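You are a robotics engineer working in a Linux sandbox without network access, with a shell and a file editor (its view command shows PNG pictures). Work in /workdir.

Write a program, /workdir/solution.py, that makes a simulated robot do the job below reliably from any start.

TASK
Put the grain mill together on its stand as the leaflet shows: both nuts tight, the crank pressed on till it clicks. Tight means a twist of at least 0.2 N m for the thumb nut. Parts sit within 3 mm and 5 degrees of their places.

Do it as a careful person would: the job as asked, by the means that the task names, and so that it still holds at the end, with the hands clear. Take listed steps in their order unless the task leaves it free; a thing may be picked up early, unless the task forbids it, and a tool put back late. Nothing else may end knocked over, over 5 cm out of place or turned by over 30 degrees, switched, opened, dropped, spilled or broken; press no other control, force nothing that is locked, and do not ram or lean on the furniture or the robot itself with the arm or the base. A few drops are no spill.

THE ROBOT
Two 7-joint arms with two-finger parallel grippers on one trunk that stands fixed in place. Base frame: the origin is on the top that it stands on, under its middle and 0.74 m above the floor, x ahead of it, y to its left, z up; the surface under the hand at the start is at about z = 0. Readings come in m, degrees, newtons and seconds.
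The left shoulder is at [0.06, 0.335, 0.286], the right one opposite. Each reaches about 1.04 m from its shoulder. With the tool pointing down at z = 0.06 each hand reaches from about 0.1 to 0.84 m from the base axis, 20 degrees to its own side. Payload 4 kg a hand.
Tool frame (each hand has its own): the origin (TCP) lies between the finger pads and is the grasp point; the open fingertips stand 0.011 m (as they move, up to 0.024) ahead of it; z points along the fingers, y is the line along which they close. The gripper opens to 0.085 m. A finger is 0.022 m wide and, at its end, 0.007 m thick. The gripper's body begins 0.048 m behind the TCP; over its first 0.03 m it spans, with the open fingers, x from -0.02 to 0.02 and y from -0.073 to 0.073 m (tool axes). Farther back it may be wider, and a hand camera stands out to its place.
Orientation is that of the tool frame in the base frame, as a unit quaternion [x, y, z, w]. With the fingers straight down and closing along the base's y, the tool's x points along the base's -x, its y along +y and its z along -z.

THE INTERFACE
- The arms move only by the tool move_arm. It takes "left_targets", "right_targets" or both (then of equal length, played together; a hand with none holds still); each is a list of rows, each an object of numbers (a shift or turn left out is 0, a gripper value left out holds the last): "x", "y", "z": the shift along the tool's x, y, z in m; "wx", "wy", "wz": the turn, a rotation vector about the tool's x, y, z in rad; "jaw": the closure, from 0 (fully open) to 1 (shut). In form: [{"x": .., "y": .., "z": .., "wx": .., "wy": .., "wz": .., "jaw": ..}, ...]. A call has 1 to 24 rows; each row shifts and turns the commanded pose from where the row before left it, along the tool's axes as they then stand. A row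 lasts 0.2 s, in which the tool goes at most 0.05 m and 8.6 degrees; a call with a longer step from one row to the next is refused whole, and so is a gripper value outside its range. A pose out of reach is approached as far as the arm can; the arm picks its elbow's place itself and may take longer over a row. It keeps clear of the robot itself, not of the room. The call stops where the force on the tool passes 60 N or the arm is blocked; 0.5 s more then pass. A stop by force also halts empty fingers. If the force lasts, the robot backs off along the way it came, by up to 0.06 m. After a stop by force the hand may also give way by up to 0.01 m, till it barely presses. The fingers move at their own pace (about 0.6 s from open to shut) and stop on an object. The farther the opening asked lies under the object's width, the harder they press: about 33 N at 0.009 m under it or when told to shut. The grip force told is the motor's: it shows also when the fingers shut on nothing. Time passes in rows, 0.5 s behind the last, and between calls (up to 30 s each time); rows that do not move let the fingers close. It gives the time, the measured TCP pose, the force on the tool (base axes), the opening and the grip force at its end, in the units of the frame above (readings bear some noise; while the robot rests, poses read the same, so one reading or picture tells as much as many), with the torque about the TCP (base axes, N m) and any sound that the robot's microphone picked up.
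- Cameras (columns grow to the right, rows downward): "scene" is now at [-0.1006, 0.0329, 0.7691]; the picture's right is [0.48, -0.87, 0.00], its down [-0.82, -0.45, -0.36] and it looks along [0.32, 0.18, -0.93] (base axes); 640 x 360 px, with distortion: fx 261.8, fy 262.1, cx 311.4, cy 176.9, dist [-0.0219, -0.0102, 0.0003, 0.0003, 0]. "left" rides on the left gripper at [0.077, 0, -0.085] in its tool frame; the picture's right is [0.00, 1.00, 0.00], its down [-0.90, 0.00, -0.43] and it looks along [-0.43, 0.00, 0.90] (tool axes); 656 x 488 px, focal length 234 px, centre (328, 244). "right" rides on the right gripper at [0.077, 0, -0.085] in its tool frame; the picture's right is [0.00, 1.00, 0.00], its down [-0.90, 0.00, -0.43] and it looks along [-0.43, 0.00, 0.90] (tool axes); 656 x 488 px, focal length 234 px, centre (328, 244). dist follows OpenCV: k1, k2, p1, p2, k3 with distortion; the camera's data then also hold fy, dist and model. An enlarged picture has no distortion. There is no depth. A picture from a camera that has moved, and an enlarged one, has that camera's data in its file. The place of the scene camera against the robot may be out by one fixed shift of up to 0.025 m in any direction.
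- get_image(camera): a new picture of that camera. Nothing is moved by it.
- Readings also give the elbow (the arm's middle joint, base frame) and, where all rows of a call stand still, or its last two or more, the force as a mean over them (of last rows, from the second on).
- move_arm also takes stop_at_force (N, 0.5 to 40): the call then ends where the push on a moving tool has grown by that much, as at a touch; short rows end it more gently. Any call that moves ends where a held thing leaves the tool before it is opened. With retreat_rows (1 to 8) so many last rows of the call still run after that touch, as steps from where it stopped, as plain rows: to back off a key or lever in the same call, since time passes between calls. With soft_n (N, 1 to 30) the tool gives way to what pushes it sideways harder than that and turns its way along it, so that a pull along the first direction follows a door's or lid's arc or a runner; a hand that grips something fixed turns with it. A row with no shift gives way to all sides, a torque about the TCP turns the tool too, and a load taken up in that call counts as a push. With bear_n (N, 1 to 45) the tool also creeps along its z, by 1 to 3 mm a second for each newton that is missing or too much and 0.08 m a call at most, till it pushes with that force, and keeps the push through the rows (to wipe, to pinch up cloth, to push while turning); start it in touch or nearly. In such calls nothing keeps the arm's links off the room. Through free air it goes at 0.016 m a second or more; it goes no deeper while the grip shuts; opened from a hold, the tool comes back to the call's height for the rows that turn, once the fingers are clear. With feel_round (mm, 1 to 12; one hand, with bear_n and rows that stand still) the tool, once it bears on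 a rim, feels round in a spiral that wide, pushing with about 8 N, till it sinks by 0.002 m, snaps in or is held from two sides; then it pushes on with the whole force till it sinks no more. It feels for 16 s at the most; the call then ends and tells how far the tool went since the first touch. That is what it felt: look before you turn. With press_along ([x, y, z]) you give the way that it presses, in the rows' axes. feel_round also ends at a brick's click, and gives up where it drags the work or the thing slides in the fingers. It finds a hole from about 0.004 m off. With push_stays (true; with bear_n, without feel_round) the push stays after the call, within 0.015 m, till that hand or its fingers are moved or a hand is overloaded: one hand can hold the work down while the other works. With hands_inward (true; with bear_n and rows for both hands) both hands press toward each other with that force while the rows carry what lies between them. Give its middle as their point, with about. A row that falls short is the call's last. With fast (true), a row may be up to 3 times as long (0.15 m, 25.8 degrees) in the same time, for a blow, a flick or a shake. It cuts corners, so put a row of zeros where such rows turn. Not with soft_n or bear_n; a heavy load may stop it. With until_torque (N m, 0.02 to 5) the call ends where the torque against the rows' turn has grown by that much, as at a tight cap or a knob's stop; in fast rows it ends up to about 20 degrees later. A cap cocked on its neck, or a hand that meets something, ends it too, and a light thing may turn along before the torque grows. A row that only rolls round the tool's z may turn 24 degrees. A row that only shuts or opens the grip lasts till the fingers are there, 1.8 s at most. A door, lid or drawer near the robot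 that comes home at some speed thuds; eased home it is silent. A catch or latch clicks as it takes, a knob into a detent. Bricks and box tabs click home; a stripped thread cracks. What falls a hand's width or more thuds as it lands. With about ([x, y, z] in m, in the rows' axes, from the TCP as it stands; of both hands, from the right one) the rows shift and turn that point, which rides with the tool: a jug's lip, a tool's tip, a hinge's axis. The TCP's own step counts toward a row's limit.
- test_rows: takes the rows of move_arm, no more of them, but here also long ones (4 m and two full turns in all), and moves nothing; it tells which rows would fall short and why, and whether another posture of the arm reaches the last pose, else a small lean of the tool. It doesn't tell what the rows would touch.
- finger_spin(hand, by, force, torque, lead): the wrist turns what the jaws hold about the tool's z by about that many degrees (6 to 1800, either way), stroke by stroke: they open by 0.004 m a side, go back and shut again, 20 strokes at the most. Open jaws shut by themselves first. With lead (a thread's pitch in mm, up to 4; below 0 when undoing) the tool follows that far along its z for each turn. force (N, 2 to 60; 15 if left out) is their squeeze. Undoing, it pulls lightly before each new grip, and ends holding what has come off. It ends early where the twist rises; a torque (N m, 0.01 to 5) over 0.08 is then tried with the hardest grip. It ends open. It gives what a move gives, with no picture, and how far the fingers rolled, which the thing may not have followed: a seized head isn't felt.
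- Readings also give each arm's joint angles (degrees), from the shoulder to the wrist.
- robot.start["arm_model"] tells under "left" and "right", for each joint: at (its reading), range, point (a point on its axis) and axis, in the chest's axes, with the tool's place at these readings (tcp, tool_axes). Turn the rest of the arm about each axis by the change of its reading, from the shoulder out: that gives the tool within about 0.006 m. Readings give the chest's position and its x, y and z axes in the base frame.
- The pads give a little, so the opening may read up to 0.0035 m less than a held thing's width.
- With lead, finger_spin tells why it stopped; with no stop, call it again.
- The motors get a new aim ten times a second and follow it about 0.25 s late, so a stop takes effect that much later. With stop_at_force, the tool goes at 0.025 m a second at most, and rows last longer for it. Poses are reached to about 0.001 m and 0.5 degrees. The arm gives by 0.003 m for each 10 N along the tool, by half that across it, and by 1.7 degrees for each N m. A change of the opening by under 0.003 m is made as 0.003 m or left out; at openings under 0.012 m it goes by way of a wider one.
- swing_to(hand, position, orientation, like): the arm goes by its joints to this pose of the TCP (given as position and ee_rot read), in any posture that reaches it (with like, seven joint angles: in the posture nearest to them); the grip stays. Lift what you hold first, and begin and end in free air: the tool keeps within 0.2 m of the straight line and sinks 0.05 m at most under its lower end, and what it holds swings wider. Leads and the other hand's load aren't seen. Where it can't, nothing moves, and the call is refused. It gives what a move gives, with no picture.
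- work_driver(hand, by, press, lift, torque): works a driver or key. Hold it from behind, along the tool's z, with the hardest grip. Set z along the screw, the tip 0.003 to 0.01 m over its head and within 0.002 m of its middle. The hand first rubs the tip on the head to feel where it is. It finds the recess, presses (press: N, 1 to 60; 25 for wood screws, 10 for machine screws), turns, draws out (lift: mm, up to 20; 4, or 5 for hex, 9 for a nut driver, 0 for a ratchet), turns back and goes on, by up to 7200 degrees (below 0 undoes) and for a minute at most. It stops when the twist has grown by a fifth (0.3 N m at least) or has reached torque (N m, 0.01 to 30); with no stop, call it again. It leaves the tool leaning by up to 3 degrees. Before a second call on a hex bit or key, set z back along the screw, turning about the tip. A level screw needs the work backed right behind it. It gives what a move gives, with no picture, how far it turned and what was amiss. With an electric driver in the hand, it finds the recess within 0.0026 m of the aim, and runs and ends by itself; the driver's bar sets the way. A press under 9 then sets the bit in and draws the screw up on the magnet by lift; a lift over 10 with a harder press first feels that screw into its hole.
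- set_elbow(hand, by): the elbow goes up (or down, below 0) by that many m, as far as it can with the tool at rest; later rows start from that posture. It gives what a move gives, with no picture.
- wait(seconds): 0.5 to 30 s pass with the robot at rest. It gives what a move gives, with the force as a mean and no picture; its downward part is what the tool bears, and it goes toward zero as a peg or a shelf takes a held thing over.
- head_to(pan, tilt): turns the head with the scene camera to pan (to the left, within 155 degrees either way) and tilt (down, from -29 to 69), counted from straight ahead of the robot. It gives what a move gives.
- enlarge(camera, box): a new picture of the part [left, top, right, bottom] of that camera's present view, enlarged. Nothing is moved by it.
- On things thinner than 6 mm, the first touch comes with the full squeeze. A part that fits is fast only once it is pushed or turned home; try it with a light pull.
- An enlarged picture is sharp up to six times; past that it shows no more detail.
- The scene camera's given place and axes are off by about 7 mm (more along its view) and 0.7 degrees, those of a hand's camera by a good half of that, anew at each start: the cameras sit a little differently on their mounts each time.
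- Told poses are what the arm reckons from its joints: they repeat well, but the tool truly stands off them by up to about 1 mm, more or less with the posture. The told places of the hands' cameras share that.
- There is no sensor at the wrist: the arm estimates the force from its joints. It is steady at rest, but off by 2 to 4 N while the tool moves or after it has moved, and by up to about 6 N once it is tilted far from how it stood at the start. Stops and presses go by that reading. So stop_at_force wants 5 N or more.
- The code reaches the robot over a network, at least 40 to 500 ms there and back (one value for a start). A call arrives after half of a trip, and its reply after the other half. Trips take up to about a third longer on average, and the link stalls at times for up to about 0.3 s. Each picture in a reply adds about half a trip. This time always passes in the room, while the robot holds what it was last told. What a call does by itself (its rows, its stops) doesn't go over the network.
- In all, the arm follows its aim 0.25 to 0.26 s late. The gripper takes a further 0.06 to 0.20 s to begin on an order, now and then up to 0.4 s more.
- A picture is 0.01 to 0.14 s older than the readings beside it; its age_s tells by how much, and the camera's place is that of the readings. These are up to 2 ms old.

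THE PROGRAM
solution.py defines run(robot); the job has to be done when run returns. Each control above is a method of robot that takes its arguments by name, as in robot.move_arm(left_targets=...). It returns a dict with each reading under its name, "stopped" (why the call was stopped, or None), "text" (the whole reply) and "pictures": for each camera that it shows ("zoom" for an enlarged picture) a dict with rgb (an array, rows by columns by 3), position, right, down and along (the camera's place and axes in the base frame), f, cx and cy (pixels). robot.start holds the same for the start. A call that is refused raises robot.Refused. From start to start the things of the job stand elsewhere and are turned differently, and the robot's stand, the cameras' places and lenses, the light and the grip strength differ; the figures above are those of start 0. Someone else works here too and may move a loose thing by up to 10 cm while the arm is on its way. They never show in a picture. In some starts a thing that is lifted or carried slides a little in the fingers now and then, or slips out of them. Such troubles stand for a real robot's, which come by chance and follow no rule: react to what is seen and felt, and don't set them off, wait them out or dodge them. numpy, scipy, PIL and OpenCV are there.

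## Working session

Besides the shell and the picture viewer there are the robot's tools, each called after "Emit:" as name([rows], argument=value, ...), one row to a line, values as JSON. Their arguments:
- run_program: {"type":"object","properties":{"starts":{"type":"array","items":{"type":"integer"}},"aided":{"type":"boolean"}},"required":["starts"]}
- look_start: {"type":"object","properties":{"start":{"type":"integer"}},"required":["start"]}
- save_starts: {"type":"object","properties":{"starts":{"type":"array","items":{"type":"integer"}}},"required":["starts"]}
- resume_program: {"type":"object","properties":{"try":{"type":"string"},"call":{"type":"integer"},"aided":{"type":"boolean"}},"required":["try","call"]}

Start 0 reads:
clock: 0.0
left_position: [0.4109, 0.2063, 0.3589]
left_ee_rot: [-0.001, 1.0, 0.0, 0.002]
left_wrist_force: [0.0, 0.0, 0.0]
left_torque: [0.0, 0.0, 0.0]
left_width: 0.0851
left_grasp_force: 0.1
left_joint angles: [-2.3, 9.5, -26.1, 87.5, 4.3, 83.8, 156.0]
left_elbow: [0.1269, 0.339, 0.7011]
right_position: [0.4011, -0.2261, 0.3619]
right_ee_rot: [0.001, 1.0, 0.0, 0.001]
right_wrist_force: [0.0, 0.0, 0.0]
right_torque: [0.0, 0.0, 0.0]
right_width: 0.0851
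right_grasp_force: 0.0
right_joint angles: [-41.3, 26.9, -89.0, 88.5, 27.0, 90.8, 132.8]
right_elbow: [0.1913, -0.4611, 0.664]
chest position: [0.0, -0.0, 0.2858]
chest axes: [[1.0, 0.0, 0.0], [0.0, 1.0, 0.0], [0.0, 0.0, 1.0]]
head pan, tilt: [29.0, 68.8]
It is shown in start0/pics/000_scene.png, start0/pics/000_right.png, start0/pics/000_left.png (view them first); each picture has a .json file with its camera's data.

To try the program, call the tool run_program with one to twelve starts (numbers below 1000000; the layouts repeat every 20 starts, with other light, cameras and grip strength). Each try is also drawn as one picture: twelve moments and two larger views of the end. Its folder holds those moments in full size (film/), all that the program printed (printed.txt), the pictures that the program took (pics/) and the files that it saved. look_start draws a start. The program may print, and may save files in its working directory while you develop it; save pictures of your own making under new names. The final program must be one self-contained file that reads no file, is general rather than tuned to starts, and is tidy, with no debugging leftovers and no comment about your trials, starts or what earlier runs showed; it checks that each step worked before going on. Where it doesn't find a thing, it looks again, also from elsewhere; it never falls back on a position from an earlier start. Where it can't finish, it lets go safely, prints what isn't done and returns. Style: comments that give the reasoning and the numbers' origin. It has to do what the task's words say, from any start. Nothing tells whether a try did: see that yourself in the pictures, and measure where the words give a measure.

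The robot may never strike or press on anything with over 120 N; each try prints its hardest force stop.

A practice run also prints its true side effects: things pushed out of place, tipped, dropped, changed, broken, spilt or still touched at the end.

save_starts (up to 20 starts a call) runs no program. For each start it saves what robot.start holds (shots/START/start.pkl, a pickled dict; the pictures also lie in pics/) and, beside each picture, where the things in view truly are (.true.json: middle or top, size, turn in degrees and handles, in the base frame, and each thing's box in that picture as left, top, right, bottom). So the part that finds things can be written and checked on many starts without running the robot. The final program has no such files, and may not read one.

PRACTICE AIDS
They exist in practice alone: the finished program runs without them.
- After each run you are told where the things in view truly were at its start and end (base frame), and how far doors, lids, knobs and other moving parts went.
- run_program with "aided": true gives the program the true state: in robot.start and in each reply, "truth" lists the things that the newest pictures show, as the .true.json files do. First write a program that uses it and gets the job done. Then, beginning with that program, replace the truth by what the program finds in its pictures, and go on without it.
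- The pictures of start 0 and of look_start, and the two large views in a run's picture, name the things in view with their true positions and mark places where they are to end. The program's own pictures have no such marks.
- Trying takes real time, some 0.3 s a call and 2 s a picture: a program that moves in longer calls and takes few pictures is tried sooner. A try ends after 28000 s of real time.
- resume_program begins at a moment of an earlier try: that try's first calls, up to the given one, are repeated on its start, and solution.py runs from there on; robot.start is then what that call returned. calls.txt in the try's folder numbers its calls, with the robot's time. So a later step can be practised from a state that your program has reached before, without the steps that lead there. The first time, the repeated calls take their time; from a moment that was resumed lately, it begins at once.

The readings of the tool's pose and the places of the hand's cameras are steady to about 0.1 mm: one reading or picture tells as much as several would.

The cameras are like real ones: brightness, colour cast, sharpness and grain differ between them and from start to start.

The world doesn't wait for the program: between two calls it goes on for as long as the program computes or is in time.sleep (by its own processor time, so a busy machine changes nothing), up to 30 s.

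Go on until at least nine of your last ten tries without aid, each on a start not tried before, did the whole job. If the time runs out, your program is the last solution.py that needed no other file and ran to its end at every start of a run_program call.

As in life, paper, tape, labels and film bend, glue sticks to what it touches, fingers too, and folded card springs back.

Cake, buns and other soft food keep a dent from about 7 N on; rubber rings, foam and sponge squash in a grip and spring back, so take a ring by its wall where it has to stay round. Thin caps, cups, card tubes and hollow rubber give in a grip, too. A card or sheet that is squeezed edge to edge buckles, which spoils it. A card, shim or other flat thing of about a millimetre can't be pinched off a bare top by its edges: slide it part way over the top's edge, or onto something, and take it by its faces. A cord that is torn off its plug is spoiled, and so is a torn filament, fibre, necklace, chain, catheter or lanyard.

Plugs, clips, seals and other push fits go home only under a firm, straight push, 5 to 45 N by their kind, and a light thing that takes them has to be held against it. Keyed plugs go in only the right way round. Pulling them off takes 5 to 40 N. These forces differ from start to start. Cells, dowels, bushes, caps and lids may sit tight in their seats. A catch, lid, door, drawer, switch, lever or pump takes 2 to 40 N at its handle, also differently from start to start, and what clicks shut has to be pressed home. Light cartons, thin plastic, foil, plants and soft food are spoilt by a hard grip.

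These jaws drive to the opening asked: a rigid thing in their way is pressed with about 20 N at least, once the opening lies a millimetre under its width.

```bash
cd /workdir; ls -laR . | head -60; cat start0/pics/*.json; nproc; free -g; python3 -c "import cv2, scipy, numpy; print(cv2.__version__, scipy.__version__, numpy.__version__)"; pip list 2>/dev/null
```

```text
.:
total 16
drwxr-xr-x  4 agent agent 4096 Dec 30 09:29 .
drwxr-xr-x 22 root  root  4096 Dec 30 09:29 ..
drwxr-xr-x  2 agent agent 4096 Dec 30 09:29 pics
drwxr-xr-x  3 agent agent 4096 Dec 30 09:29 start0

./pics:
total 8
drwxr-xr-x 2 agent agent 4096 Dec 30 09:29 .
drwxr-xr-x 4 agent agent 4096 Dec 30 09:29 ..

./start0:
total 12
drwxr-xr-x 3 agent agent 4096 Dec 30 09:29 .
drwxr-xr-x 4 agent agent 4096 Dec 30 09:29 ..
drwxr-xr-x 2 agent agent 4096 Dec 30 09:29 pics

./start0/pics:
total 1280
drwxr-xr-x 2 agent agent   4096 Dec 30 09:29 .
drwxr-xr-x 3 agent agent   4096 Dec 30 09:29 ..
-rw-r--r-- 1 agent agent    195 Jan  1  1970 000_left.json
-rw-r--r-- 1 agent agent 463204 Jan  1  1970 000_left.png
-rw-r--r-- 1 agent agent    195 Jan  1  1970 000_right.json
-rw-r--r-- 1 agent agent 449211 Jan  1  1970 000_right.png
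-rw-r--r-- 1 agent agent    277 Jan  1  1970 000_scene.json
-rw-r--r-- 1 agent agent 368876 Jan  1  1970 000_scene.png
{"position": [0.3344, 0.2056, 0.4424], "right": [-0.0017, 1.0, 0.0006], "down": [0.9015, 0.0013, 0.4326], "along": [0.4326, 0.0013, -0.9015], "f": 233.8, "cx": 328.0, "cy": 244.0, "age_s": 0.084}{"position": [0.3236, -0.226, 0.4469], "right": [0.0012, 1.0, 0.0009], "down": [0.9021, -0.0016, 0.4316], "along": [0.4316, 0.0002, -0.9021], "f": 233.8, "cx": 328.0, "cy": 244.0, "age_s": 0.086}{"position": [-0.1006, 0.0329, 0.7691], "right": [0.4848, -0.8746, 0.0], "down": [-0.8152, -0.4518, -0.3624], "along": [0.3169, 0.1757, -0.932], "f": 261.8, "cx": 311.4, "cy": 176.9, "fy": 262.1, "dist": [-0.0219, -0.0102, 0.0003, 0.0003, 0], "model": "radial", "age_s": 0.069}2
               total        used        free      shared  buff/cache   available
Mem:               3           0           3           0           0           3
Swap:              0           0           0
4.12.0 1.16.1 2.3.5
```

View /workdir/start0/pics/000_scene.png

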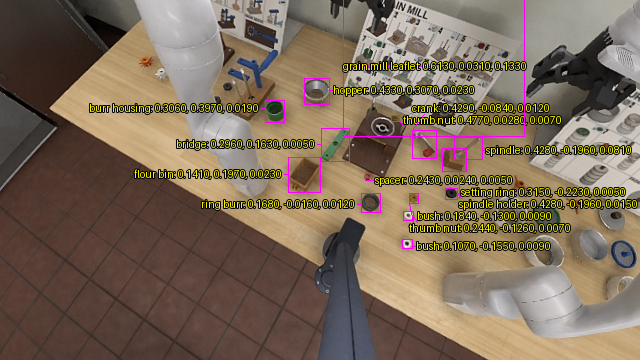

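View /workdir/start0/pics/000_right.png

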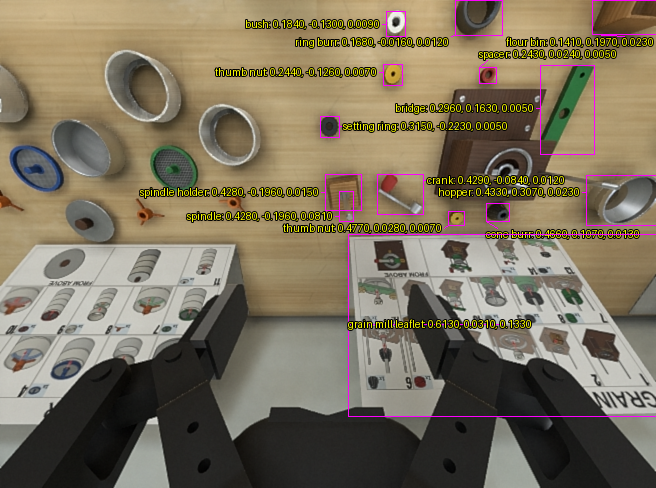

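View /workdir/start0/pics/000_left.png

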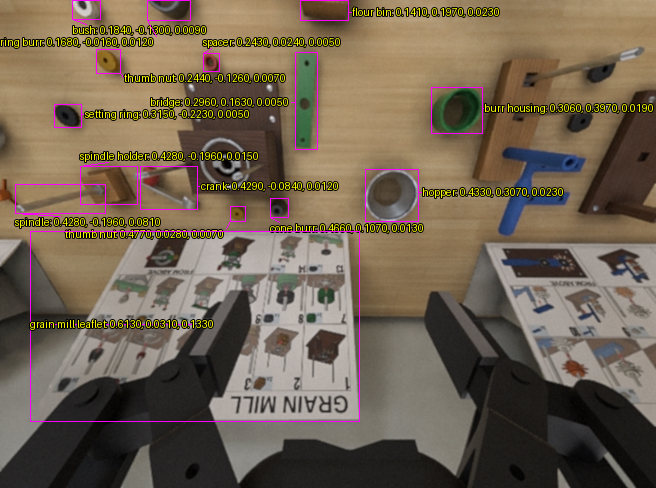

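Emit:
save_starts(starts=[0,1,2,3,4,5,6,7,8,9,10,11,12,13,14,15,16,17,18,19])

```text
shots/0: start.pkl, pics/000_scene.true.json, pics/000_right.true.json, pics/000_left.true.json
shots/1: start.pkl, pics/000_scene.true.json, pics/000_right.true.json, pics/000_left.true.json
shots/2: start.pkl, pics/000_scene.true.json, pics/000_right.true.json, pics/000_left.true.json
shots/3: start.pkl, pics/000_scene.true.json, pics/000_right.true.json, pics/000_left.true.json
shots/4: start.pkl, pics/000_scene.true.json, pics/000_right.true.json, pics/000_left.true.json
shots/5: start.pkl, pics/000_scene.true.json, pics/000_right.true.json, pics/000_left.true.json
shots/6: start.pkl, pics/000_scene.true.json, pics/000_right.true.json, pics/000_left.true.json
shots/7: start.pkl, pics/000_scene.true.json, pics/000_right.true.json, pics/000_left.true.json
shots/8: start.pkl, pics/000_scene.true.json, pics/000_right.true.json, pics/000_left.true.json
shots/9: start.pkl, pics/000_scene.true.json, pics/000_right.true.json, pics/000_left.true.json
shots/10: start.pkl, pics/000_scene.true.json, pics/000_right.true.json, pics/000_left.true.json
shots/11: start.pkl, pics/000_scene.true.json, pics/000_right.true.json, pics/000_left.true.json
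shots/12: start.pkl, pics/000_scene.true.json, pics/000_right.true.json, pics/000_left.true.json
shots/13: start.pkl, pics/000_scene.true.json, pics/000_right.true.json, pics/000_left.true.json
shots/14: start.pkl, pics/000_scene.true.json, pics/000_right.true.json, pics/000_left.true.json
shots/15: start.pkl, pics/000_scene.true.json, pics/000_right.true.json, pics/000_left.true.json
shots/16: start.pkl, pics/000_scene.true.json, pics/000_right.true.json, pics/000_left.true.json
shots/17: start.pkl, pics/000_scene.true.json, pics/000_right.true.json, pics/000_left.true.json
shots/18: start.pkl, pics/000_scene.true.json, pics/000_right.true.json, pics/000_left.true.json
shots/19: start.pkl, pics/000_scene.true.json, pics/000_right.true.json, pics/000_left.true.json
```

```bash
cd /workdir; python3 -c "
import json,glob,collections
for s in range(20):
    T={}
    print('== start',s)
    for c in ['scene','left','right']:
        d=json.load(open(f'shots/{s}/pics/000_{c}.true.json'))
        for t in d['things']:
            T[(t['name'],tuple(t['centre']))]=t
    print('; '.join(f\"{t['name']} {t['centre'][0]:.3f},{t['centre'][1]:.3f} y{t['yaw']:.0f}\"+(f\" t{t['tilt']}\" if t['tilt'] else '') for k,t in sorted(T.items())))
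    if s<20:
        print('   ',{t['name']:tuple(t['size']) for t in T.values()} if s in(0,1,2,3) else '')
"; python3 -c "
import sys,pkgutil; print(sorted(m.name for m in pkgutil.iter_modules() if 'site-packages' in str(m.module_finder)))"; which gcc g++ cc
```

```text
== start 0
bridge 0.296,0.163 y-6; burr housing 0.306,0.397 y127; bush 0.107,-0.155 y-170; bush 0.184,-0.130 y-147; cone burr 0.466,0.107 y19; crank 0.429,-0.084 y-120 t88; flour bin 0.141,0.197 y-94; grain mill leaflet 0.613,0.031 y-89; hopper 0.433,0.307 y-106; ring burr 0.168,-0.016 y163; setting ring 0.315,-0.223 y7; spacer 0.243,0.024 y146; spindle 0.428,-0.196 y-81; spindle holder 0.428,-0.196 y-81; thumb nut 0.244,-0.126 y91; thumb nut 0.477,0.028 y-168
    {'flour bin': (0.06, 0.1, 0.046), 'bush': (0.024, 0.023, 0.018), 'spindle': (0.018, 0.018, 0.134), 'spacer': (0.02, 0.019, 0.009), 'cone burr': (0.034, 0.032, 0.026), 'burr housing': (0.06, 0.06, 0.038), 'ring burr': (0.051, 0.051, 0.024), 'hopper': (0.088, 0.088, 0.046), 'bridge': (0.128, 0.026, 0.01), 'setting ring': (0.032, 0.032, 0.01), 'thumb nut': (0.026, 0.026, 0.014), 'crank': (0.095, 0.024, 0.037), 'spindle holder': (0.06, 0.06, 0.03), 'grain mill leaflet': (0.42, 0.193, 0.265)}
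== start 1
bridge 0.392,0.350 y-125; burr housing 0.189,0.319 y107; bush 0.312,-0.138 y-89; bush 0.392,-0.154 y18; cone burr 0.187,0.091 y179; crank 0.227,-0.099 y135 t88; flour bin 0.222,0.188 y174; grain mill leaflet 0.631,0.043 y-89; hopper 0.399,0.200 y76; ring burr 0.221,-0.199 y-78; setting ring 0.116,0.066 y96; spacer 0.210,-0.022 y-13; spindle 0.438,-0.241 y-104; spindle holder 0.438,-0.241 y-104; thumb nut 0.385,-0.077 y128; thumb nut 0.444,-0.086 y160
    {'flour bin': (0.06, 0.1, 0.046), 'bush': (0.024, 0.023, 0.018), 'spindle': (0.018, 0.018, 0.134), 'spacer': (0.02, 0.019, 0.009), 'cone burr': (0.034, 0.032, 0.026), 'burr housing': (0.06, 0.06, 0.038), 'ring burr': (0.051, 0.051, 0.024), 'hopper': (0.088, 0.088, 0.046), 'bridge': (0.128, 0.026, 0.01), 'setting ring': (0.032, 0.032, 0.01), 'thumb nut': (0.026, 0.026, 0.014), 'crank': (0.095, 0.024, 0.037), 'spindle holder': (0.06, 0.06, 0.03), 'grain mill leaflet': (0.42, 0.193, 0.265)}
== start 2
bridge 0.508,0.442 y-120; burr housing 0.220,0.298 y25; bush 0.159,0.046 y-176; bush 0.484,-0.177 y121; cone burr 0.340,0.020 y-100; crank 0.427,-0.001 y-62 t88; flour bin 0.176,0.142 y177; grain mill leaflet 0.611,0.108 y-94; hopper 0.255,0.482 y81; ring burr 0.221,-0.170 y15; setting ring 0.342,-0.041 y170; spacer 0.277,-0.051 y-144; spindle 0.343,-0.112 y-81; spindle holder 0.343,-0.112 y-81; thumb nut 0.223,0.043 y-44; thumb nut 0.402,0.280 y-36
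    {'flour bin': (0.06, 0.1, 0.046), 'bush': (0.024, 0.023, 0.018), 'spindle': (0.018, 0.018, 0.134), 'spacer': (0.02, 0.019, 0.009), 'cone burr': (0.034, 0.032, 0.026), 'burr housing': (0.06, 0.06, 0.038), 'ring burr': (0.051, 0.051, 0.024), 'hopper': (0.088, 0.088, 0.046), 'bridge': (0.128, 0.026, 0.01), 'setting ring': (0.032, 0.032, 0.01), 'thumb nut': (0.026, 0.026, 0.014), 'crank': (0.095, 0.024, 0.037), 'grain mill leaflet': (0.42, 0.193, 0.265), 'spindle holder': (0.06, 0.06, 0.03)}
== start 3
bridge 0.480,0.215 y-90; burr housing 0.196,0.307 y111; bush 0.328,-0.304 y-177; bush 0.332,0.160 y-37; cone burr 0.138,-0.053 y36; crank 0.235,-0.139 y12 t88; flour bin 0.165,0.212 y-99; grain mill leaflet 0.614,0.093 y-89; hopper 0.351,0.366 y74; ring burr 0.397,-0.283 y179; setting ring 0.134,0.045 y27; spacer 0.220,0.035 y121; spindle 0.426,-0.158 y-94; spindle holder 0.426,-0.158 y-94; thumb nut 0.288,0.222 y49; thumb nut 0.356,0.208 y8
    {'flour bin': (0.06, 0.1, 0.046), 'bush': (0.024, 0.023, 0.018), 'spindle': (0.018, 0.018, 0.134), 'spacer': (0.02, 0.019, 0.009), 'cone burr': (0.034, 0.032, 0.026), 'burr housing': (0.06, 0.06, 0.038), 'ring burr': (0.051, 0.051, 0.024), 'hopper': (0.088, 0.088, 0.046), 'bridge': (0.128, 0.026, 0.01), 'setting ring': (0.032, 0.032, 0.01), 'thumb nut': (0.026, 0.026, 0.014), 'crank': (0.095, 0.024, 0.037), 'spindle holder': (0.06, 0.06, 0.03), 'grain mill leaflet': (0.42, 0.193, 0.265)}
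== start 4
bridge 0.455,0.210 y89; burr housing 0.222,0.050 y-94; bush 0.129,-0.227 y-59; bush 0.271,-0.301 y134; cone burr 0.361,-0.096 y124; crank 0.476,-0.002 y99 t88; flour bin 0.236,0.209 y7; grain mill leaflet 0.634,0.050 y-90; hopper 0.356,0.260 y-1; ring burr 0.246,-0.119 y-65; setting ring 0.171,-0.077 y-152; spacer 0.490,-0.203 y-7; spindle 0.408,-0.201 y-105; spindle holder 0.408,-0.201 y-105; thumb nut 0.074,0.221 y-98; thumb nut 0.355,0.160 y163
    
== start 5
bridge 0.400,0.366 y-121; burr housing 0.310,0.352 y91; bush 0.246,-0.290 y-112; bush 0.458,0.117 y-76; cone burr 0.271,-0.122 y-167; crank 0.443,-0.069 y90 t88; flour bin 0.090,0.193 y78; grain mill leaflet 0.599,0.129 y-89; hopper 0.323,0.203 y11; ring burr 0.200,0.027 y-41; setting ring 0.143,-0.088 y77; spacer 0.205,0.119 y-137; spindle 0.338,-0.248 y-58; spindle holder 0.338,-0.248 y-58; thumb nut 0.233,0.307 y-56; thumb nut 0.452,-0.340 y159
    
== start 6
bridge 0.431,0.273 y-61; burr housing 0.121,0.182 y176; bush 0.183,-0.287 y57; bush 0.380,-0.163 y17; cone burr 0.458,-0.004 y151; crank 0.388,-0.307 y178 t88; flour bin 0.144,0.007 y46; grain mill leaflet 0.634,0.050 y-90; hopper 0.254,0.336 y63; ring burr 0.458,-0.100 y-52; setting ring 0.288,-0.086 y70; spacer 0.579,-0.220 y125; spindle 0.408,-0.236 y-86; sweeper 0.445,-0.412 y-90; thumb nut 0.328,0.203 y43; thumb nut 0.484,-0.245 y-36
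    
== start 7
bridge 0.453,0.259 y18; burr housing 0.389,0.350 y-112; bush 0.180,0.115 y-132; bush 0.466,-0.083 y-77; cone burr 0.308,0.026 y65; crank 0.241,-0.191 y-3 t88; flour bin 0.213,0.205 y28; hopper 0.195,0.355 y-125; ring burr 0.445,-0.165 y-167; setting ring 0.365,-0.080 y-53; sieve frame 0.330,-0.285 y-90; spacer 0.225,0.057 y-97; spindle 0.385,-0.001 y-96; spindle holder 0.385,-0.001 y-96; thumb nut 0.116,0.043 y62; thumb nut 0.133,0.450 y-18
    
== start 8
bridge 0.286,0.214 y87; burr housing 0.152,0.236 y-107; bush 0.133,0.078 y95; bush 0.198,-0.168 y-149; cone burr 0.265,-0.148 y129; crank 0.407,-0.146 y-41 t88; flour bin 0.407,0.318 y-150; grain mill leaflet 0.615,-0.001 y-93; hopper 0.391,0.170 y17; ring burr 0.320,-0.272 y32; setting ring 0.527,-0.268 y-111; spacer 0.455,-0.068 y-118; spindle 0.422,-0.285 y-96; spindle holder 0.422,-0.285 y-96; thumb nut 0.285,-0.355 y-173; thumb nut 0.474,0.031 y9
    
== start 9
bridge 0.163,0.310 y-76; burr housing 0.263,0.300 y-139; bush 0.190,-0.118 y-172; bush 0.471,-0.068 y-126; cone burr 0.259,-0.039 y67; crank 0.377,-0.215 y20 t88; flour bin 0.165,0.173 y-121; grain mill leaflet 0.609,0.052 y-89; hopper 0.430,0.249 y-65; ring burr 0.172,-0.028 y23; setting ring 0.357,-0.141 y4; spacer 0.353,-0.281 y-154; spindle 0.280,-0.206 y-98; spindle holder 0.280,-0.206 y-98; thumb nut 0.266,0.159 y-156; thumb nut 0.377,-0.087 y-91
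    
== start 10
bridge 0.498,0.266 y-56; burr housing 0.189,0.230 y100; bush 0.251,-0.108 y-75 t7; bush 0.460,-0.088 y98; cone burr 0.180,-0.028 y-1; crank 0.436,-0.229 y137 t88; flour bin 0.181,0.092 y-44; grain mill leaflet 0.634,-0.050 y-90; hopper 0.381,0.092 y-17; ring burr 0.207,-0.406 y138; setting ring 0.463,-0.380 y-35; sieve frame 0.330,-0.485 y-90; spacer 0.187,-0.300 y43; spindle 0.330,-0.243 y-127; thumb nut 0.206,-0.132 y-79; thumb nut 0.371,0.178 y79
    
== start 11
bridge 0.452,0.253 y-171; burr housing 0.224,0.350 y88; bush 0.268,-0.023 y59; bush 0.490,0.119 y119; cone burr 0.208,0.021 y98; crank 0.348,-0.254 y-3 t88; flour bin 0.194,0.210 y-51; grain mill leaflet 0.641,0.137 y-91; hopper 0.347,0.383 y-120; ring burr 0.523,-0.200 y-163; setting ring 0.198,-0.050 y96; spacer 0.103,0.124 y173; spindle 0.346,-0.084 y-53; spindle holder 0.346,-0.084 y-53; thumb nut 0.126,-0.103 y74; thumb nut 0.194,0.075 y-16
    
== start 12
bridge 0.445,0.154 y-99; burr housing 0.134,0.215 y104; bush 0.153,-0.247 y154; bush 0.257,-0.407 y-2; cone burr 0.263,-0.229 y115; crank 0.417,-0.160 y40 t88; flour bin 0.121,0.044 y132; grain mill leaflet 0.590,-0.020 y-89; hopper 0.292,0.162 y0; ring burr 0.469,-0.336 y-6; setting ring 0.121,-0.119 y106; spacer 0.203,-0.240 y-127; spindle 0.342,-0.291 y-90; spindle holder 0.342,-0.291 y-90; thumb nut 0.329,-0.206 y112; thumb nut 0.353,0.068 y111
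    
== start 13
bridge 0.457,0.195 y-71; burr housing 0.193,0.282 y62; bush 0.162,-0.057 y139; bush 0.431,-0.051 y109; cone burr 0.515,-0.232 y-130; crank 0.335,0.274 y92 t88; flour bin 0.170,0.102 y132; grain mill leaflet 0.626,0.033 y-86; hopper 0.469,0.345 y-170; ring burr 0.238,-0.071 y-53; setting ring 0.235,-0.187 y87; spacer 0.481,0.075 y170; spindle 0.380,-0.121 y-76; spindle holder 0.380,-0.121 y-76; thumb nut 0.198,0.007 y-15; thumb nut 0.283,0.272 y-15
    
== start 14
bridge 0.464,0.293 y52; burr housing 0.265,0.437 y-149; bush 0.135,0.234 y34; bush 0.461,-0.083 y-14; cone burr 0.102,0.020 y140; crank 0.200,-0.006 y-41 t88; flour bin 0.273,0.314 y75; grain mill leaflet 0.641,0.194 y-90; hopper 0.385,0.482 y173; ring burr 0.525,-0.142 y159; setting ring 0.344,-0.198 y-157; spacer 0.452,0.178 y180; spindle 0.351,-0.078 y-96; spindle holder 0.351,-0.078 y-96; thumb nut 0.214,-0.135 y-85; thumb nut 0.217,0.180 y150
    
== start 15
bridge 0.130,0.210 y-68; burr housing 0.310,0.321 y-19; bush 0.230,-0.126 y144; bush 0.456,-0.026 y85; cone burr 0.139,-0.166 y1; crank 0.167,0.020 y-123 t88; flour bin 0.298,0.219 y-76; grain mill leaflet 0.618,-0.014 y-90; hopper 0.443,0.240 y20; ring burr 0.373,-0.219 y-23; setting ring 0.284,-0.133 y122; spacer 0.403,-0.074 y-114; spindle 0.472,-0.172 y-88; spindle holder 0.472,-0.172 y-88; thumb nut 0.302,-0.063 y67; thumb nut 0.468,0.033 y-131
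    
== start 16
bridge 0.495,0.076 y102; burr housing 0.146,0.018 y151; bush 0.107,-0.098 y100; bush 0.474,-0.292 y113; cone burr 0.458,-0.186 y-2; crank 0.209,-0.392 y-109 t88; docker handle 0.422,0.395 y-90 t2; flour bin 0.437,0.228 y-32; grain mill leaflet 0.634,-0.050 y-90; hopper 0.159,0.178 y-144; ring burr 0.332,-0.183 y-20; setting ring 0.398,0.093 y-43; spacer 0.192,-0.074 y-168; spindle 0.394,-0.284 y-129; thumb nut 0.235,0.036 y135; thumb nut 0.499,-0.084 y42
    
== start 17
bridge 0.200,0.183 y137; burr housing 0.274,0.306 y95; bush 0.370,-0.266 y102; bush 0.482,0.030 y-1; cone burr 0.216,0.084 y171; crank 0.201,-0.133 y169 t88; flour bin 0.375,0.197 y-120; grain mill leaflet 0.638,0.137 y-91; hopper 0.396,0.312 y-91; ring burr 0.466,-0.071 y-72; setting ring 0.338,-0.201 y179; spacer 0.255,-0.049 y179; spindle 0.428,-0.162 y-54; spindle holder 0.428,-0.162 y-54; thumb nut 0.236,-0.212 y-80; thumb nut 0.389,-0.069 y-147
    
== start 18
bridge 0.451,0.273 y-31; burr housing 0.239,0.497 y118; bush 0.478,0.045 y25; bush 0.494,0.117 y145; cone burr 0.471,-0.080 y-178; crank 0.256,-0.094 y-81 t88; docker handle 0.422,0.595 y-90 t2; flour bin 0.223,0.039 y79; hopper 0.439,0.416 y-37; ring burr 0.151,-0.153 y-150; setting ring 0.397,-0.016 y-21; spacer 0.198,0.337 y9; spindle 0.392,-0.120 y-90; spindle holder 0.392,-0.120 y-90; thumb nut 0.266,0.273 y73; thumb nut 0.285,0.418 y-128
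    
== start 19
bridge 0.338,-0.098 y-29; burr housing 0.178,-0.376 y-148; bush 0.263,-0.229 y-104; bush 0.456,-0.200 y42; cone burr 0.236,-0.647 y-39; crank 0.567,-0.575 y145 t88; docker handle 0.422,0.095 y-90 t2; flour bin 0.084,-0.219 y-73; hopper 0.482,0.007 y72; ring burr 0.266,-0.507 y101; setting ring 0.198,-0.545 y-43; spacer 0.334,-0.639 y152; spindle 0.385,-0.518 y-58; spindle holder 0.385,-0.518 y-58; thumb nut 0.303,-0.566 y-82; thumb nut 0.362,-0.207 y-12
    
['OpenGL', 'PIL', 'absl', 'etils', 'fsspec', 'glfw', 'importlib_resources', 'mujoco', 'numpy', 'scipy', 'typing_extensions', 'zipp']which: no gcc in (/usr/local/sbin:/usr/local/bin:/usr/sbin:/usr/bin:/sbin:/bin)
which: no g++ in (/usr/local/sbin:/usr/local/bin:/usr/sbin:/usr/bin:/sbin:/bin)
which: no cc in (/usr/local/sbin:/usr/local/bin:/usr/sbin:/usr/bin:/sbin:/bin)
```

```bash
cd /workdir; python3 -c "
from PIL import Image
W=Image.new('RGB',(1920,1440))
for s in range(12):
    W.paste(Image.open(f'shots/{s}/pics/000_scene.png'),((s%3)*640,(s//3)*360))
W.save('/tmp/m.png')
"
```

```text
(no output)
```

View /tmp/m.png

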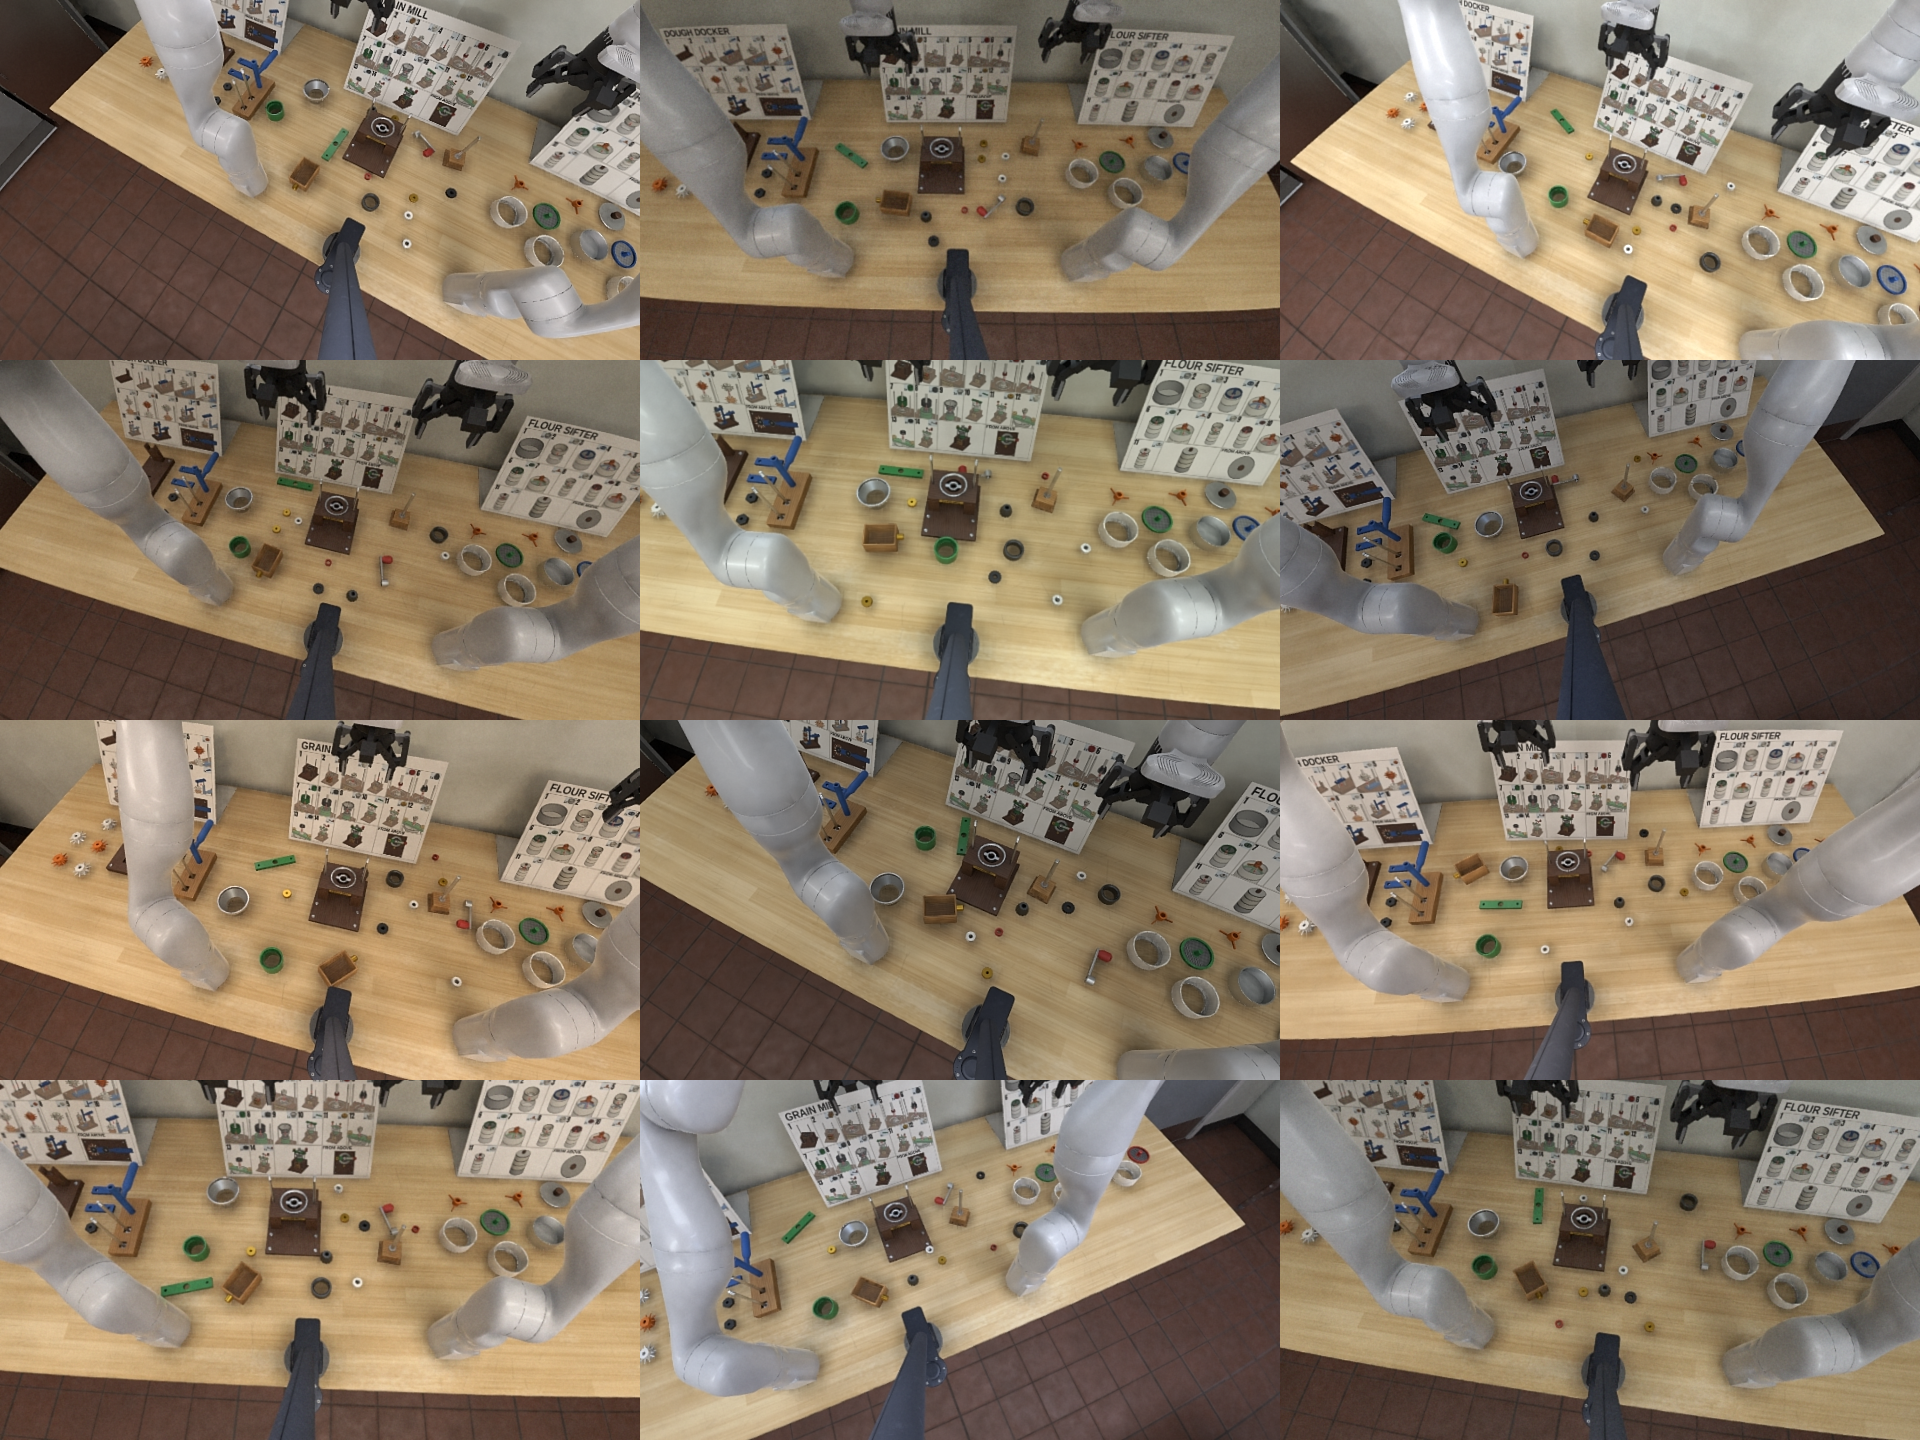

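```bash
mkdir -p /workdir/dev; cd /workdir; cat > dev/base.py <<'EOF'
import numpy as np, cv2, pickle
from scipy.spatial.transform import Rotation as Rot

DOWN = np.diag([-1.0, 1.0, -1.0])
def rz(deg): return Rot.from_euler('z', deg, degrees=True).as_matrix()
def ry(deg): return Rot.from_euler('y', deg, degrees=True).as_matrix()
def rx(deg): return Rot.from_euler('x', deg, degrees=True).as_matrix()

class Arm:
    def __init__(s, robot, name):
        s.r = robot; s.n = name; s.take(robot.start)
        s.cp = s.p.copy(); s.cR = s.R.copy()
    def take(s, d):
        s.last = d
        s.p = np.array(d[s.n + '_position']); s.R = Rot.from_quat(d[s.n + '_ee_rot']).as_matrix()
        s.F = np.array(d[s.n + '_wrist_force']); s.w = d[s.n + '_width']
    def rows(s, p0, R0, p, R, step=0.04, turn=8.0):
        rv = Rot.from_matrix(R0.T @ R).as_rotvec()
        n = int(max(1, np.ceil(np.linalg.norm(p - p0) / step), np.ceil(np.degrees(np.linalg.norm(rv)) / turn)))
        out = []; Rk = R0
        for k in range(n):
            d = Rk.T @ (p - p0) / n
            out.append(dict(x=float(d[0]), y=float(d[1]), z=float(d[2]), wx=float(rv[0] / n), wy=float(rv[1] / n), wz=float(rv[2] / n)))
            Rk = Rk @ Rot.from_rotvec(rv / n).as_matrix()
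        return out
    def send(s, rows, **kw):
        for i in range(0, len(rows), 24):
            d = s.r.move_arm(**{s.n + '_targets': rows[i:i + 24]}, **kw)
            s.take(d)
            if d['stopped']: break
        return d
    def go(s, p, R=None, **kw):
        R = s.R if R is None else R
        d = s.send(s.rows(s.p, s.R, np.array(p, float), R), **kw)
        print('go', s.n, np.round(p, 4), '->', s.p, 'ang err', round(np.degrees(Rot.from_matrix(s.R.T @ R).magnitude()), 2), d['stopped'], d[s.n + '_joint angles'])
        return d
EOF
cat > dev/e1.py <<'EOF'
def run(robot):
    L = Arm(robot, 'left'); R = Arm(robot, 'right')
    R.go([0.35, -0.4, 0.36], DOWN)
    # camera facing the leaflet
    d = L.go([0.46, 0.03, 0.29], ry(-22) @ DOWN)
    print(d['text']); print(d['pictures'].keys())
    d = robot.get_image(camera='left'); print(d['text'])
    for j in range(3):
        for i in range(4):
            d = robot.enlarge(camera='left', box=[110 + i * 110, 20 + j * 90, 110 + i * 110 + 130, 20 + j * 90 + 100])
    print(d['text'], {k: (v if k != 'rgb' else v.shape) for k, v in d['pictures']['zoom'].items()})
    d = robot.head_to(pan=0, tilt=50)
    L.go([0.35, 0.4, 0.36], DOWN)
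    d = robot.get_image(camera='scene')
    d = robot.enlarge(camera='scene', box=[220, 100, 400, 260])
EOF
cat dev/base.py dev/e1.py > solution.py
```

```text
(no output)
```

Emit:
run_program(starts=[0])

```text
start 0: the program ran to its end; ended at 12 s after 19 calls; force stops 0; side effects: none; picture: runs/002_start0/film.png
truly, at the start (base frame, m): flour bin middle [0.141, 0.197, 0.023], turned -94.0 degrees; bush middle [0.184, -0.13, 0.009], turned -147.0 degrees; spindle middle [0.428, -0.196, 0.081], turned -81.0 degrees; spacer middle [0.243, 0.024, 0.005], turned 146.0 degrees; cone burr middle [0.466, 0.107, 0.013], turned 19.0 degrees; burr housing middle [0.306, 0.397, 0.019], turned 127.0 degrees; ring burr middle [0.168, -0.016, 0.012], turned 163.0 degrees; hopper middle [0.433, 0.307, 0.023], turned -106.0 degrees; bridge middle [0.296, 0.163, 0.005], turned -6.0 degrees; bush middle [0.107, -0.155, 0.009], turned -170.0 degrees; setting ring middle [0.315, -0.223, 0.005], turned 7.0 degrees; thumb nut middle [0.477, 0.028, 0.007], turned -168.0 degrees; thumb nut middle [0.244, -0.126, 0.007], turned 91.0 degrees; crank middle [0.429, -0.084, 0.012], turned -120.0 degrees; spindle holder middle [0.428, -0.196, 0.015], turned -81.0 degrees; grain mill leaflet middle [0.613, 0.031, 0.133], turned -89.0 degrees
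truly, at the end (base frame, m): flour bin middle [0.141, 0.197, 0.023], turned -94.0 degrees; bush middle [0.184, -0.13, 0.009], turned -147.0 degrees; spindle middle [0.428, -0.196, 0.081], turned -81.0 degrees; spacer middle [0.243, 0.024, 0.005], turned 146.0 degrees; cone burr middle [0.466, 0.107, 0.013], turned 19.0 degrees; burr housing middle [0.306, 0.397, 0.019], turned 127.0 degrees; ring burr middle [0.168, -0.016, 0.012], turned 163.0 degrees; hopper middle [0.433, 0.307, 0.023], turned -106.0 degrees; bridge middle [0.296, 0.163, 0.005], turned -6.0 degrees; bush middle [0.107, -0.155, 0.009], turned -170.0 degrees; setting ring middle [0.315, -0.223, 0.005], turned 7.0 degrees; thumb nut middle [0.477, 0.028, 0.007], turned -168.0 degrees; thumb nut middle [0.244, -0.126, 0.007], turned 91.0 degrees; crank middle [0.429, -0.084, 0.012], turned -120.0 degrees; docker handle middle [0.422, 0.495, 0.078], turned -90.0 degrees; long bolt middle [0.31, 0.495, 0.083], turned -90.0 degrees
go right [ 0.35 -0.4   0.36] -> [ 0.3508 -0.3995  0.3596] ang err 0.16 None [-80.4, 35.0, -111.0, 97.2, 32.6, 95.7, 148.9]
go left [0.46 0.03 0.29] -> [0.4606 0.0311 0.2898] ang err 0.15 None [25.1, 18.9, -28.4, 93.7, 30.6, 58.7, 115.1]
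clock: 4.6
left_position: [0.4606, 0.0311, 0.2898]
left_ee_rot: [0.0, 0.982, -0.001, 0.19]
left_wrist_force: [0.1, -2.6, -1.5]
left_torque: [0.34, -0.07, 0.03]
left_width: 0.0851
left_grasp_force: 0.0
left_joint angles: [25.1, 18.9, -28.4, 93.7, 30.6, 58.7, 115.1]
left_elbow: [0.184, 0.2791, 0.685]
right_position: [0.3508, -0.3995, 0.3595]
right_ee_rot: [0.001, 1.0, 0.001, 0.001]
right_wrist_force: [0.9, -0.5, -1.2]
right_torque: [0.04, 0.15, -0.03]
right_width: 0.0851
right_grasp_force: 0.0
right_joint angles: [-80.4, 35.0, -111.0, 97.2, 32.6, 95.7, 148.9]
right_elbow: [0.0851, -0.5661, 0.6341]
left joints allow a turn about the tool's z of: [90.0, -360.0]
chest position: [0.0, -0.0, 0.2858]
chest axes: [[1.0, 0.0, 0.0], [0.0, 1.0, 0.0], [0.0, 0.0, 1.0]]
head pan, tilt: [29.0, 68.8]
dict_keys([])
taken
4.88 times; it has an f, cx and cy of its own {'position': array([0.3585, 0.0303, 0.3389]), 'right': array([ 3.0e-04,  1.0e+00, -1.2e-03]), 'down': array([6.769e-01, 7.000e-04, 7.361e-01]), 'along': array([ 0.7361, -0.001 , -0.6769]), 'f': 1141.0, 'cx': -535.8, 'cy': 214.7, 'age_s': 0.082, 'rgb': (488, 656, 3)}
go left [0.35 0.4  0.36] -> [0.3493 0.3985 0.361 ] ang err 0.16 None [71.8, -14.9, 68.9, 100.2, 13.9, 85.4, 175.4]
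```

```bash
cd /workdir; ls -R runs/002_start0; cat runs/002_start0/calls.txt
```

```text
runs/002_start0:
calls.txt
film
film.png
pics
printed.txt
solution.py

runs/002_start0/film:
00_0s.png
01_0s.png
02_5s.png
03_5s.png
04_5s.png
05_12s.png
06_12s.png
07_12s.png
08_12s.png
09_12s.png
10_12s.png
11_12s.png

runs/002_start0/pics:
000_left.json
000_left.png
000_right.json
000_right.png
000_scene.json
000_scene.png
003_left.json
003_left.png
004_zoom.json
004_zoom.png
005_zoom.json
005_zoom.png
006_zoom.json
006_zoom.png
007_zoom.json
007_zoom.png
009_zoom.json
009_zoom.png
010_zoom.json
010_zoom.png
011_zoom.json
011_zoom.png
012_zoom.json
012_zoom.png
013_zoom.json
013_zoom.png
014_zoom.json
014_zoom.png
015_zoom.json
015_zoom.png
016_zoom.json
016_zoom.png
020_scene.json
020_scene.png
021_zoom.json
021_zoom.png
1 2.3 s move_arm
2 4.6 s move_arm
3 4.7 s get_image
4 4.8 s enlarge
5 4.9 s enlarge
6 5.0 s enlarge
7 5.1 s enlarge
8 5.2 s enlarge
9 5.3 s enlarge
10 5.4 s enlarge
11 5.5 s enlarge
12 5.6 s enlarge
13 5.7 s enlarge
14 5.8 s enlarge
15 5.9 s enlarge
16 7.3 s head_to
17 12.1 s move_arm
18 12.2 s get_image
19 12.3 s enlarge
```

View /workdir/runs/002_start0/film.png

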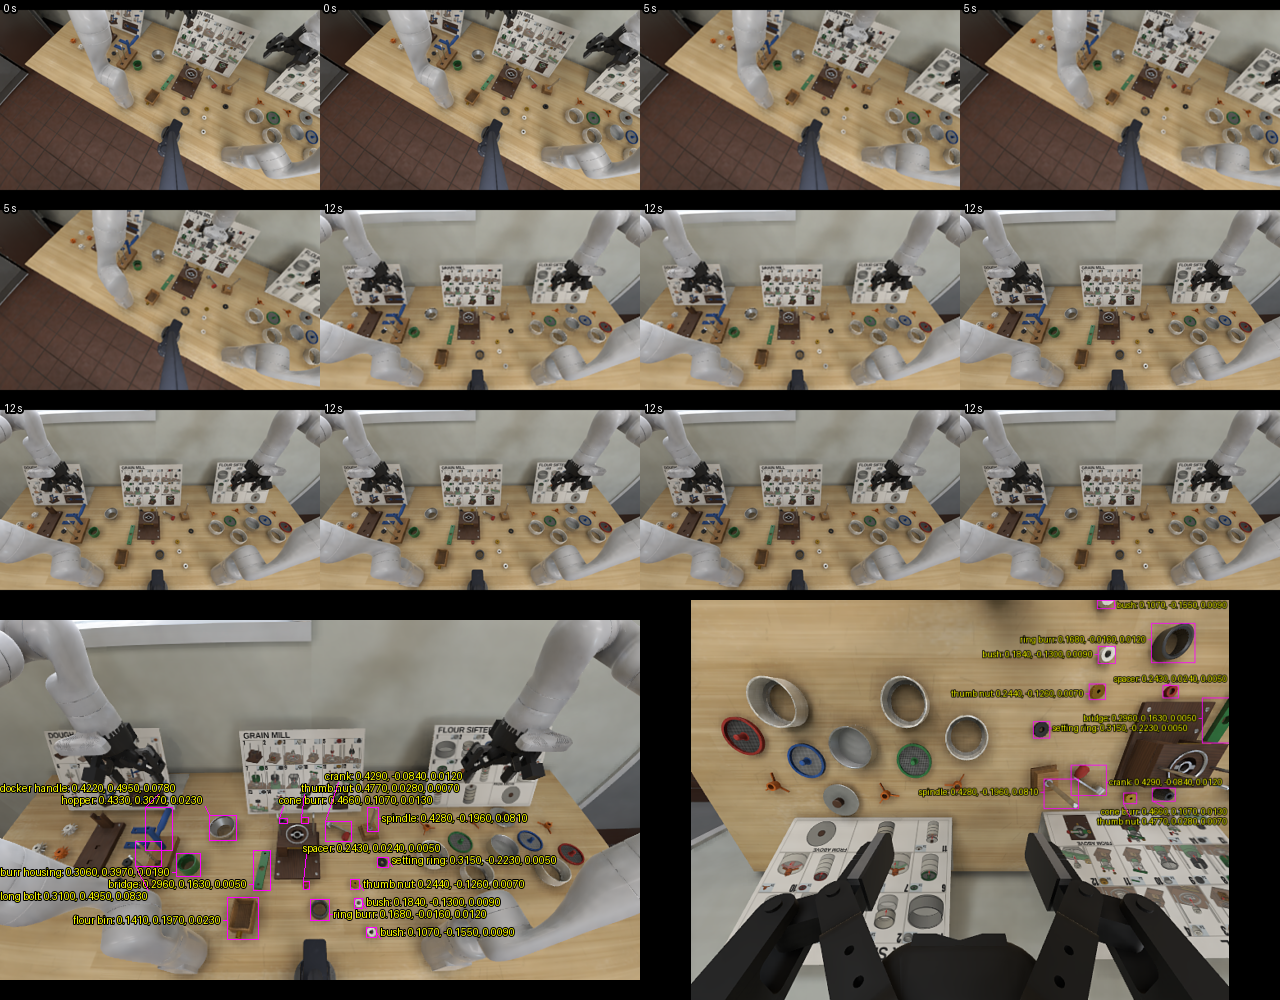

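```bash
cd /workdir; cat > dev/mont.py <<'EOF'
import sys
from PIL import Image, ImageDraw
def mont(files, out, cols=3, scale=1.0, rot=0):
    ims=[Image.open(f).convert('RGB').rotate(rot) for f in files]
    ims=[i.resize((int(i.width*scale),int(i.height*scale)),Image.LANCZOS) for i in ims]
    w=max(i.width for i in ims); h=max(i.height for i in ims)
    rows=(len(ims)+cols-1)//cols
    W=Image.new('RGB',(w*cols,h*rows))
    for k,i in enumerate(ims):
        ImageDraw.Draw(i).text((3,3),files[k].split('/')[-1],fill=(255,255,0))
        W.paste(i,((k%cols)*w,(k//cols)*h))
    W.save(out)
if __name__=='__main__':
    mont(sys.argv[5:],sys.argv[1],int(sys.argv[2]),float(sys.argv[3]),int(sys.argv[4]))
EOF
P=runs/002_start0/pics; python3 dev/mont.py /tmp/m.png 2 1.3 180 $P/003_left.png; python3 dev/mont.py /tmp/m2.png 1 2 0 $P/021_zoom.png
```

```text
(no output)
```

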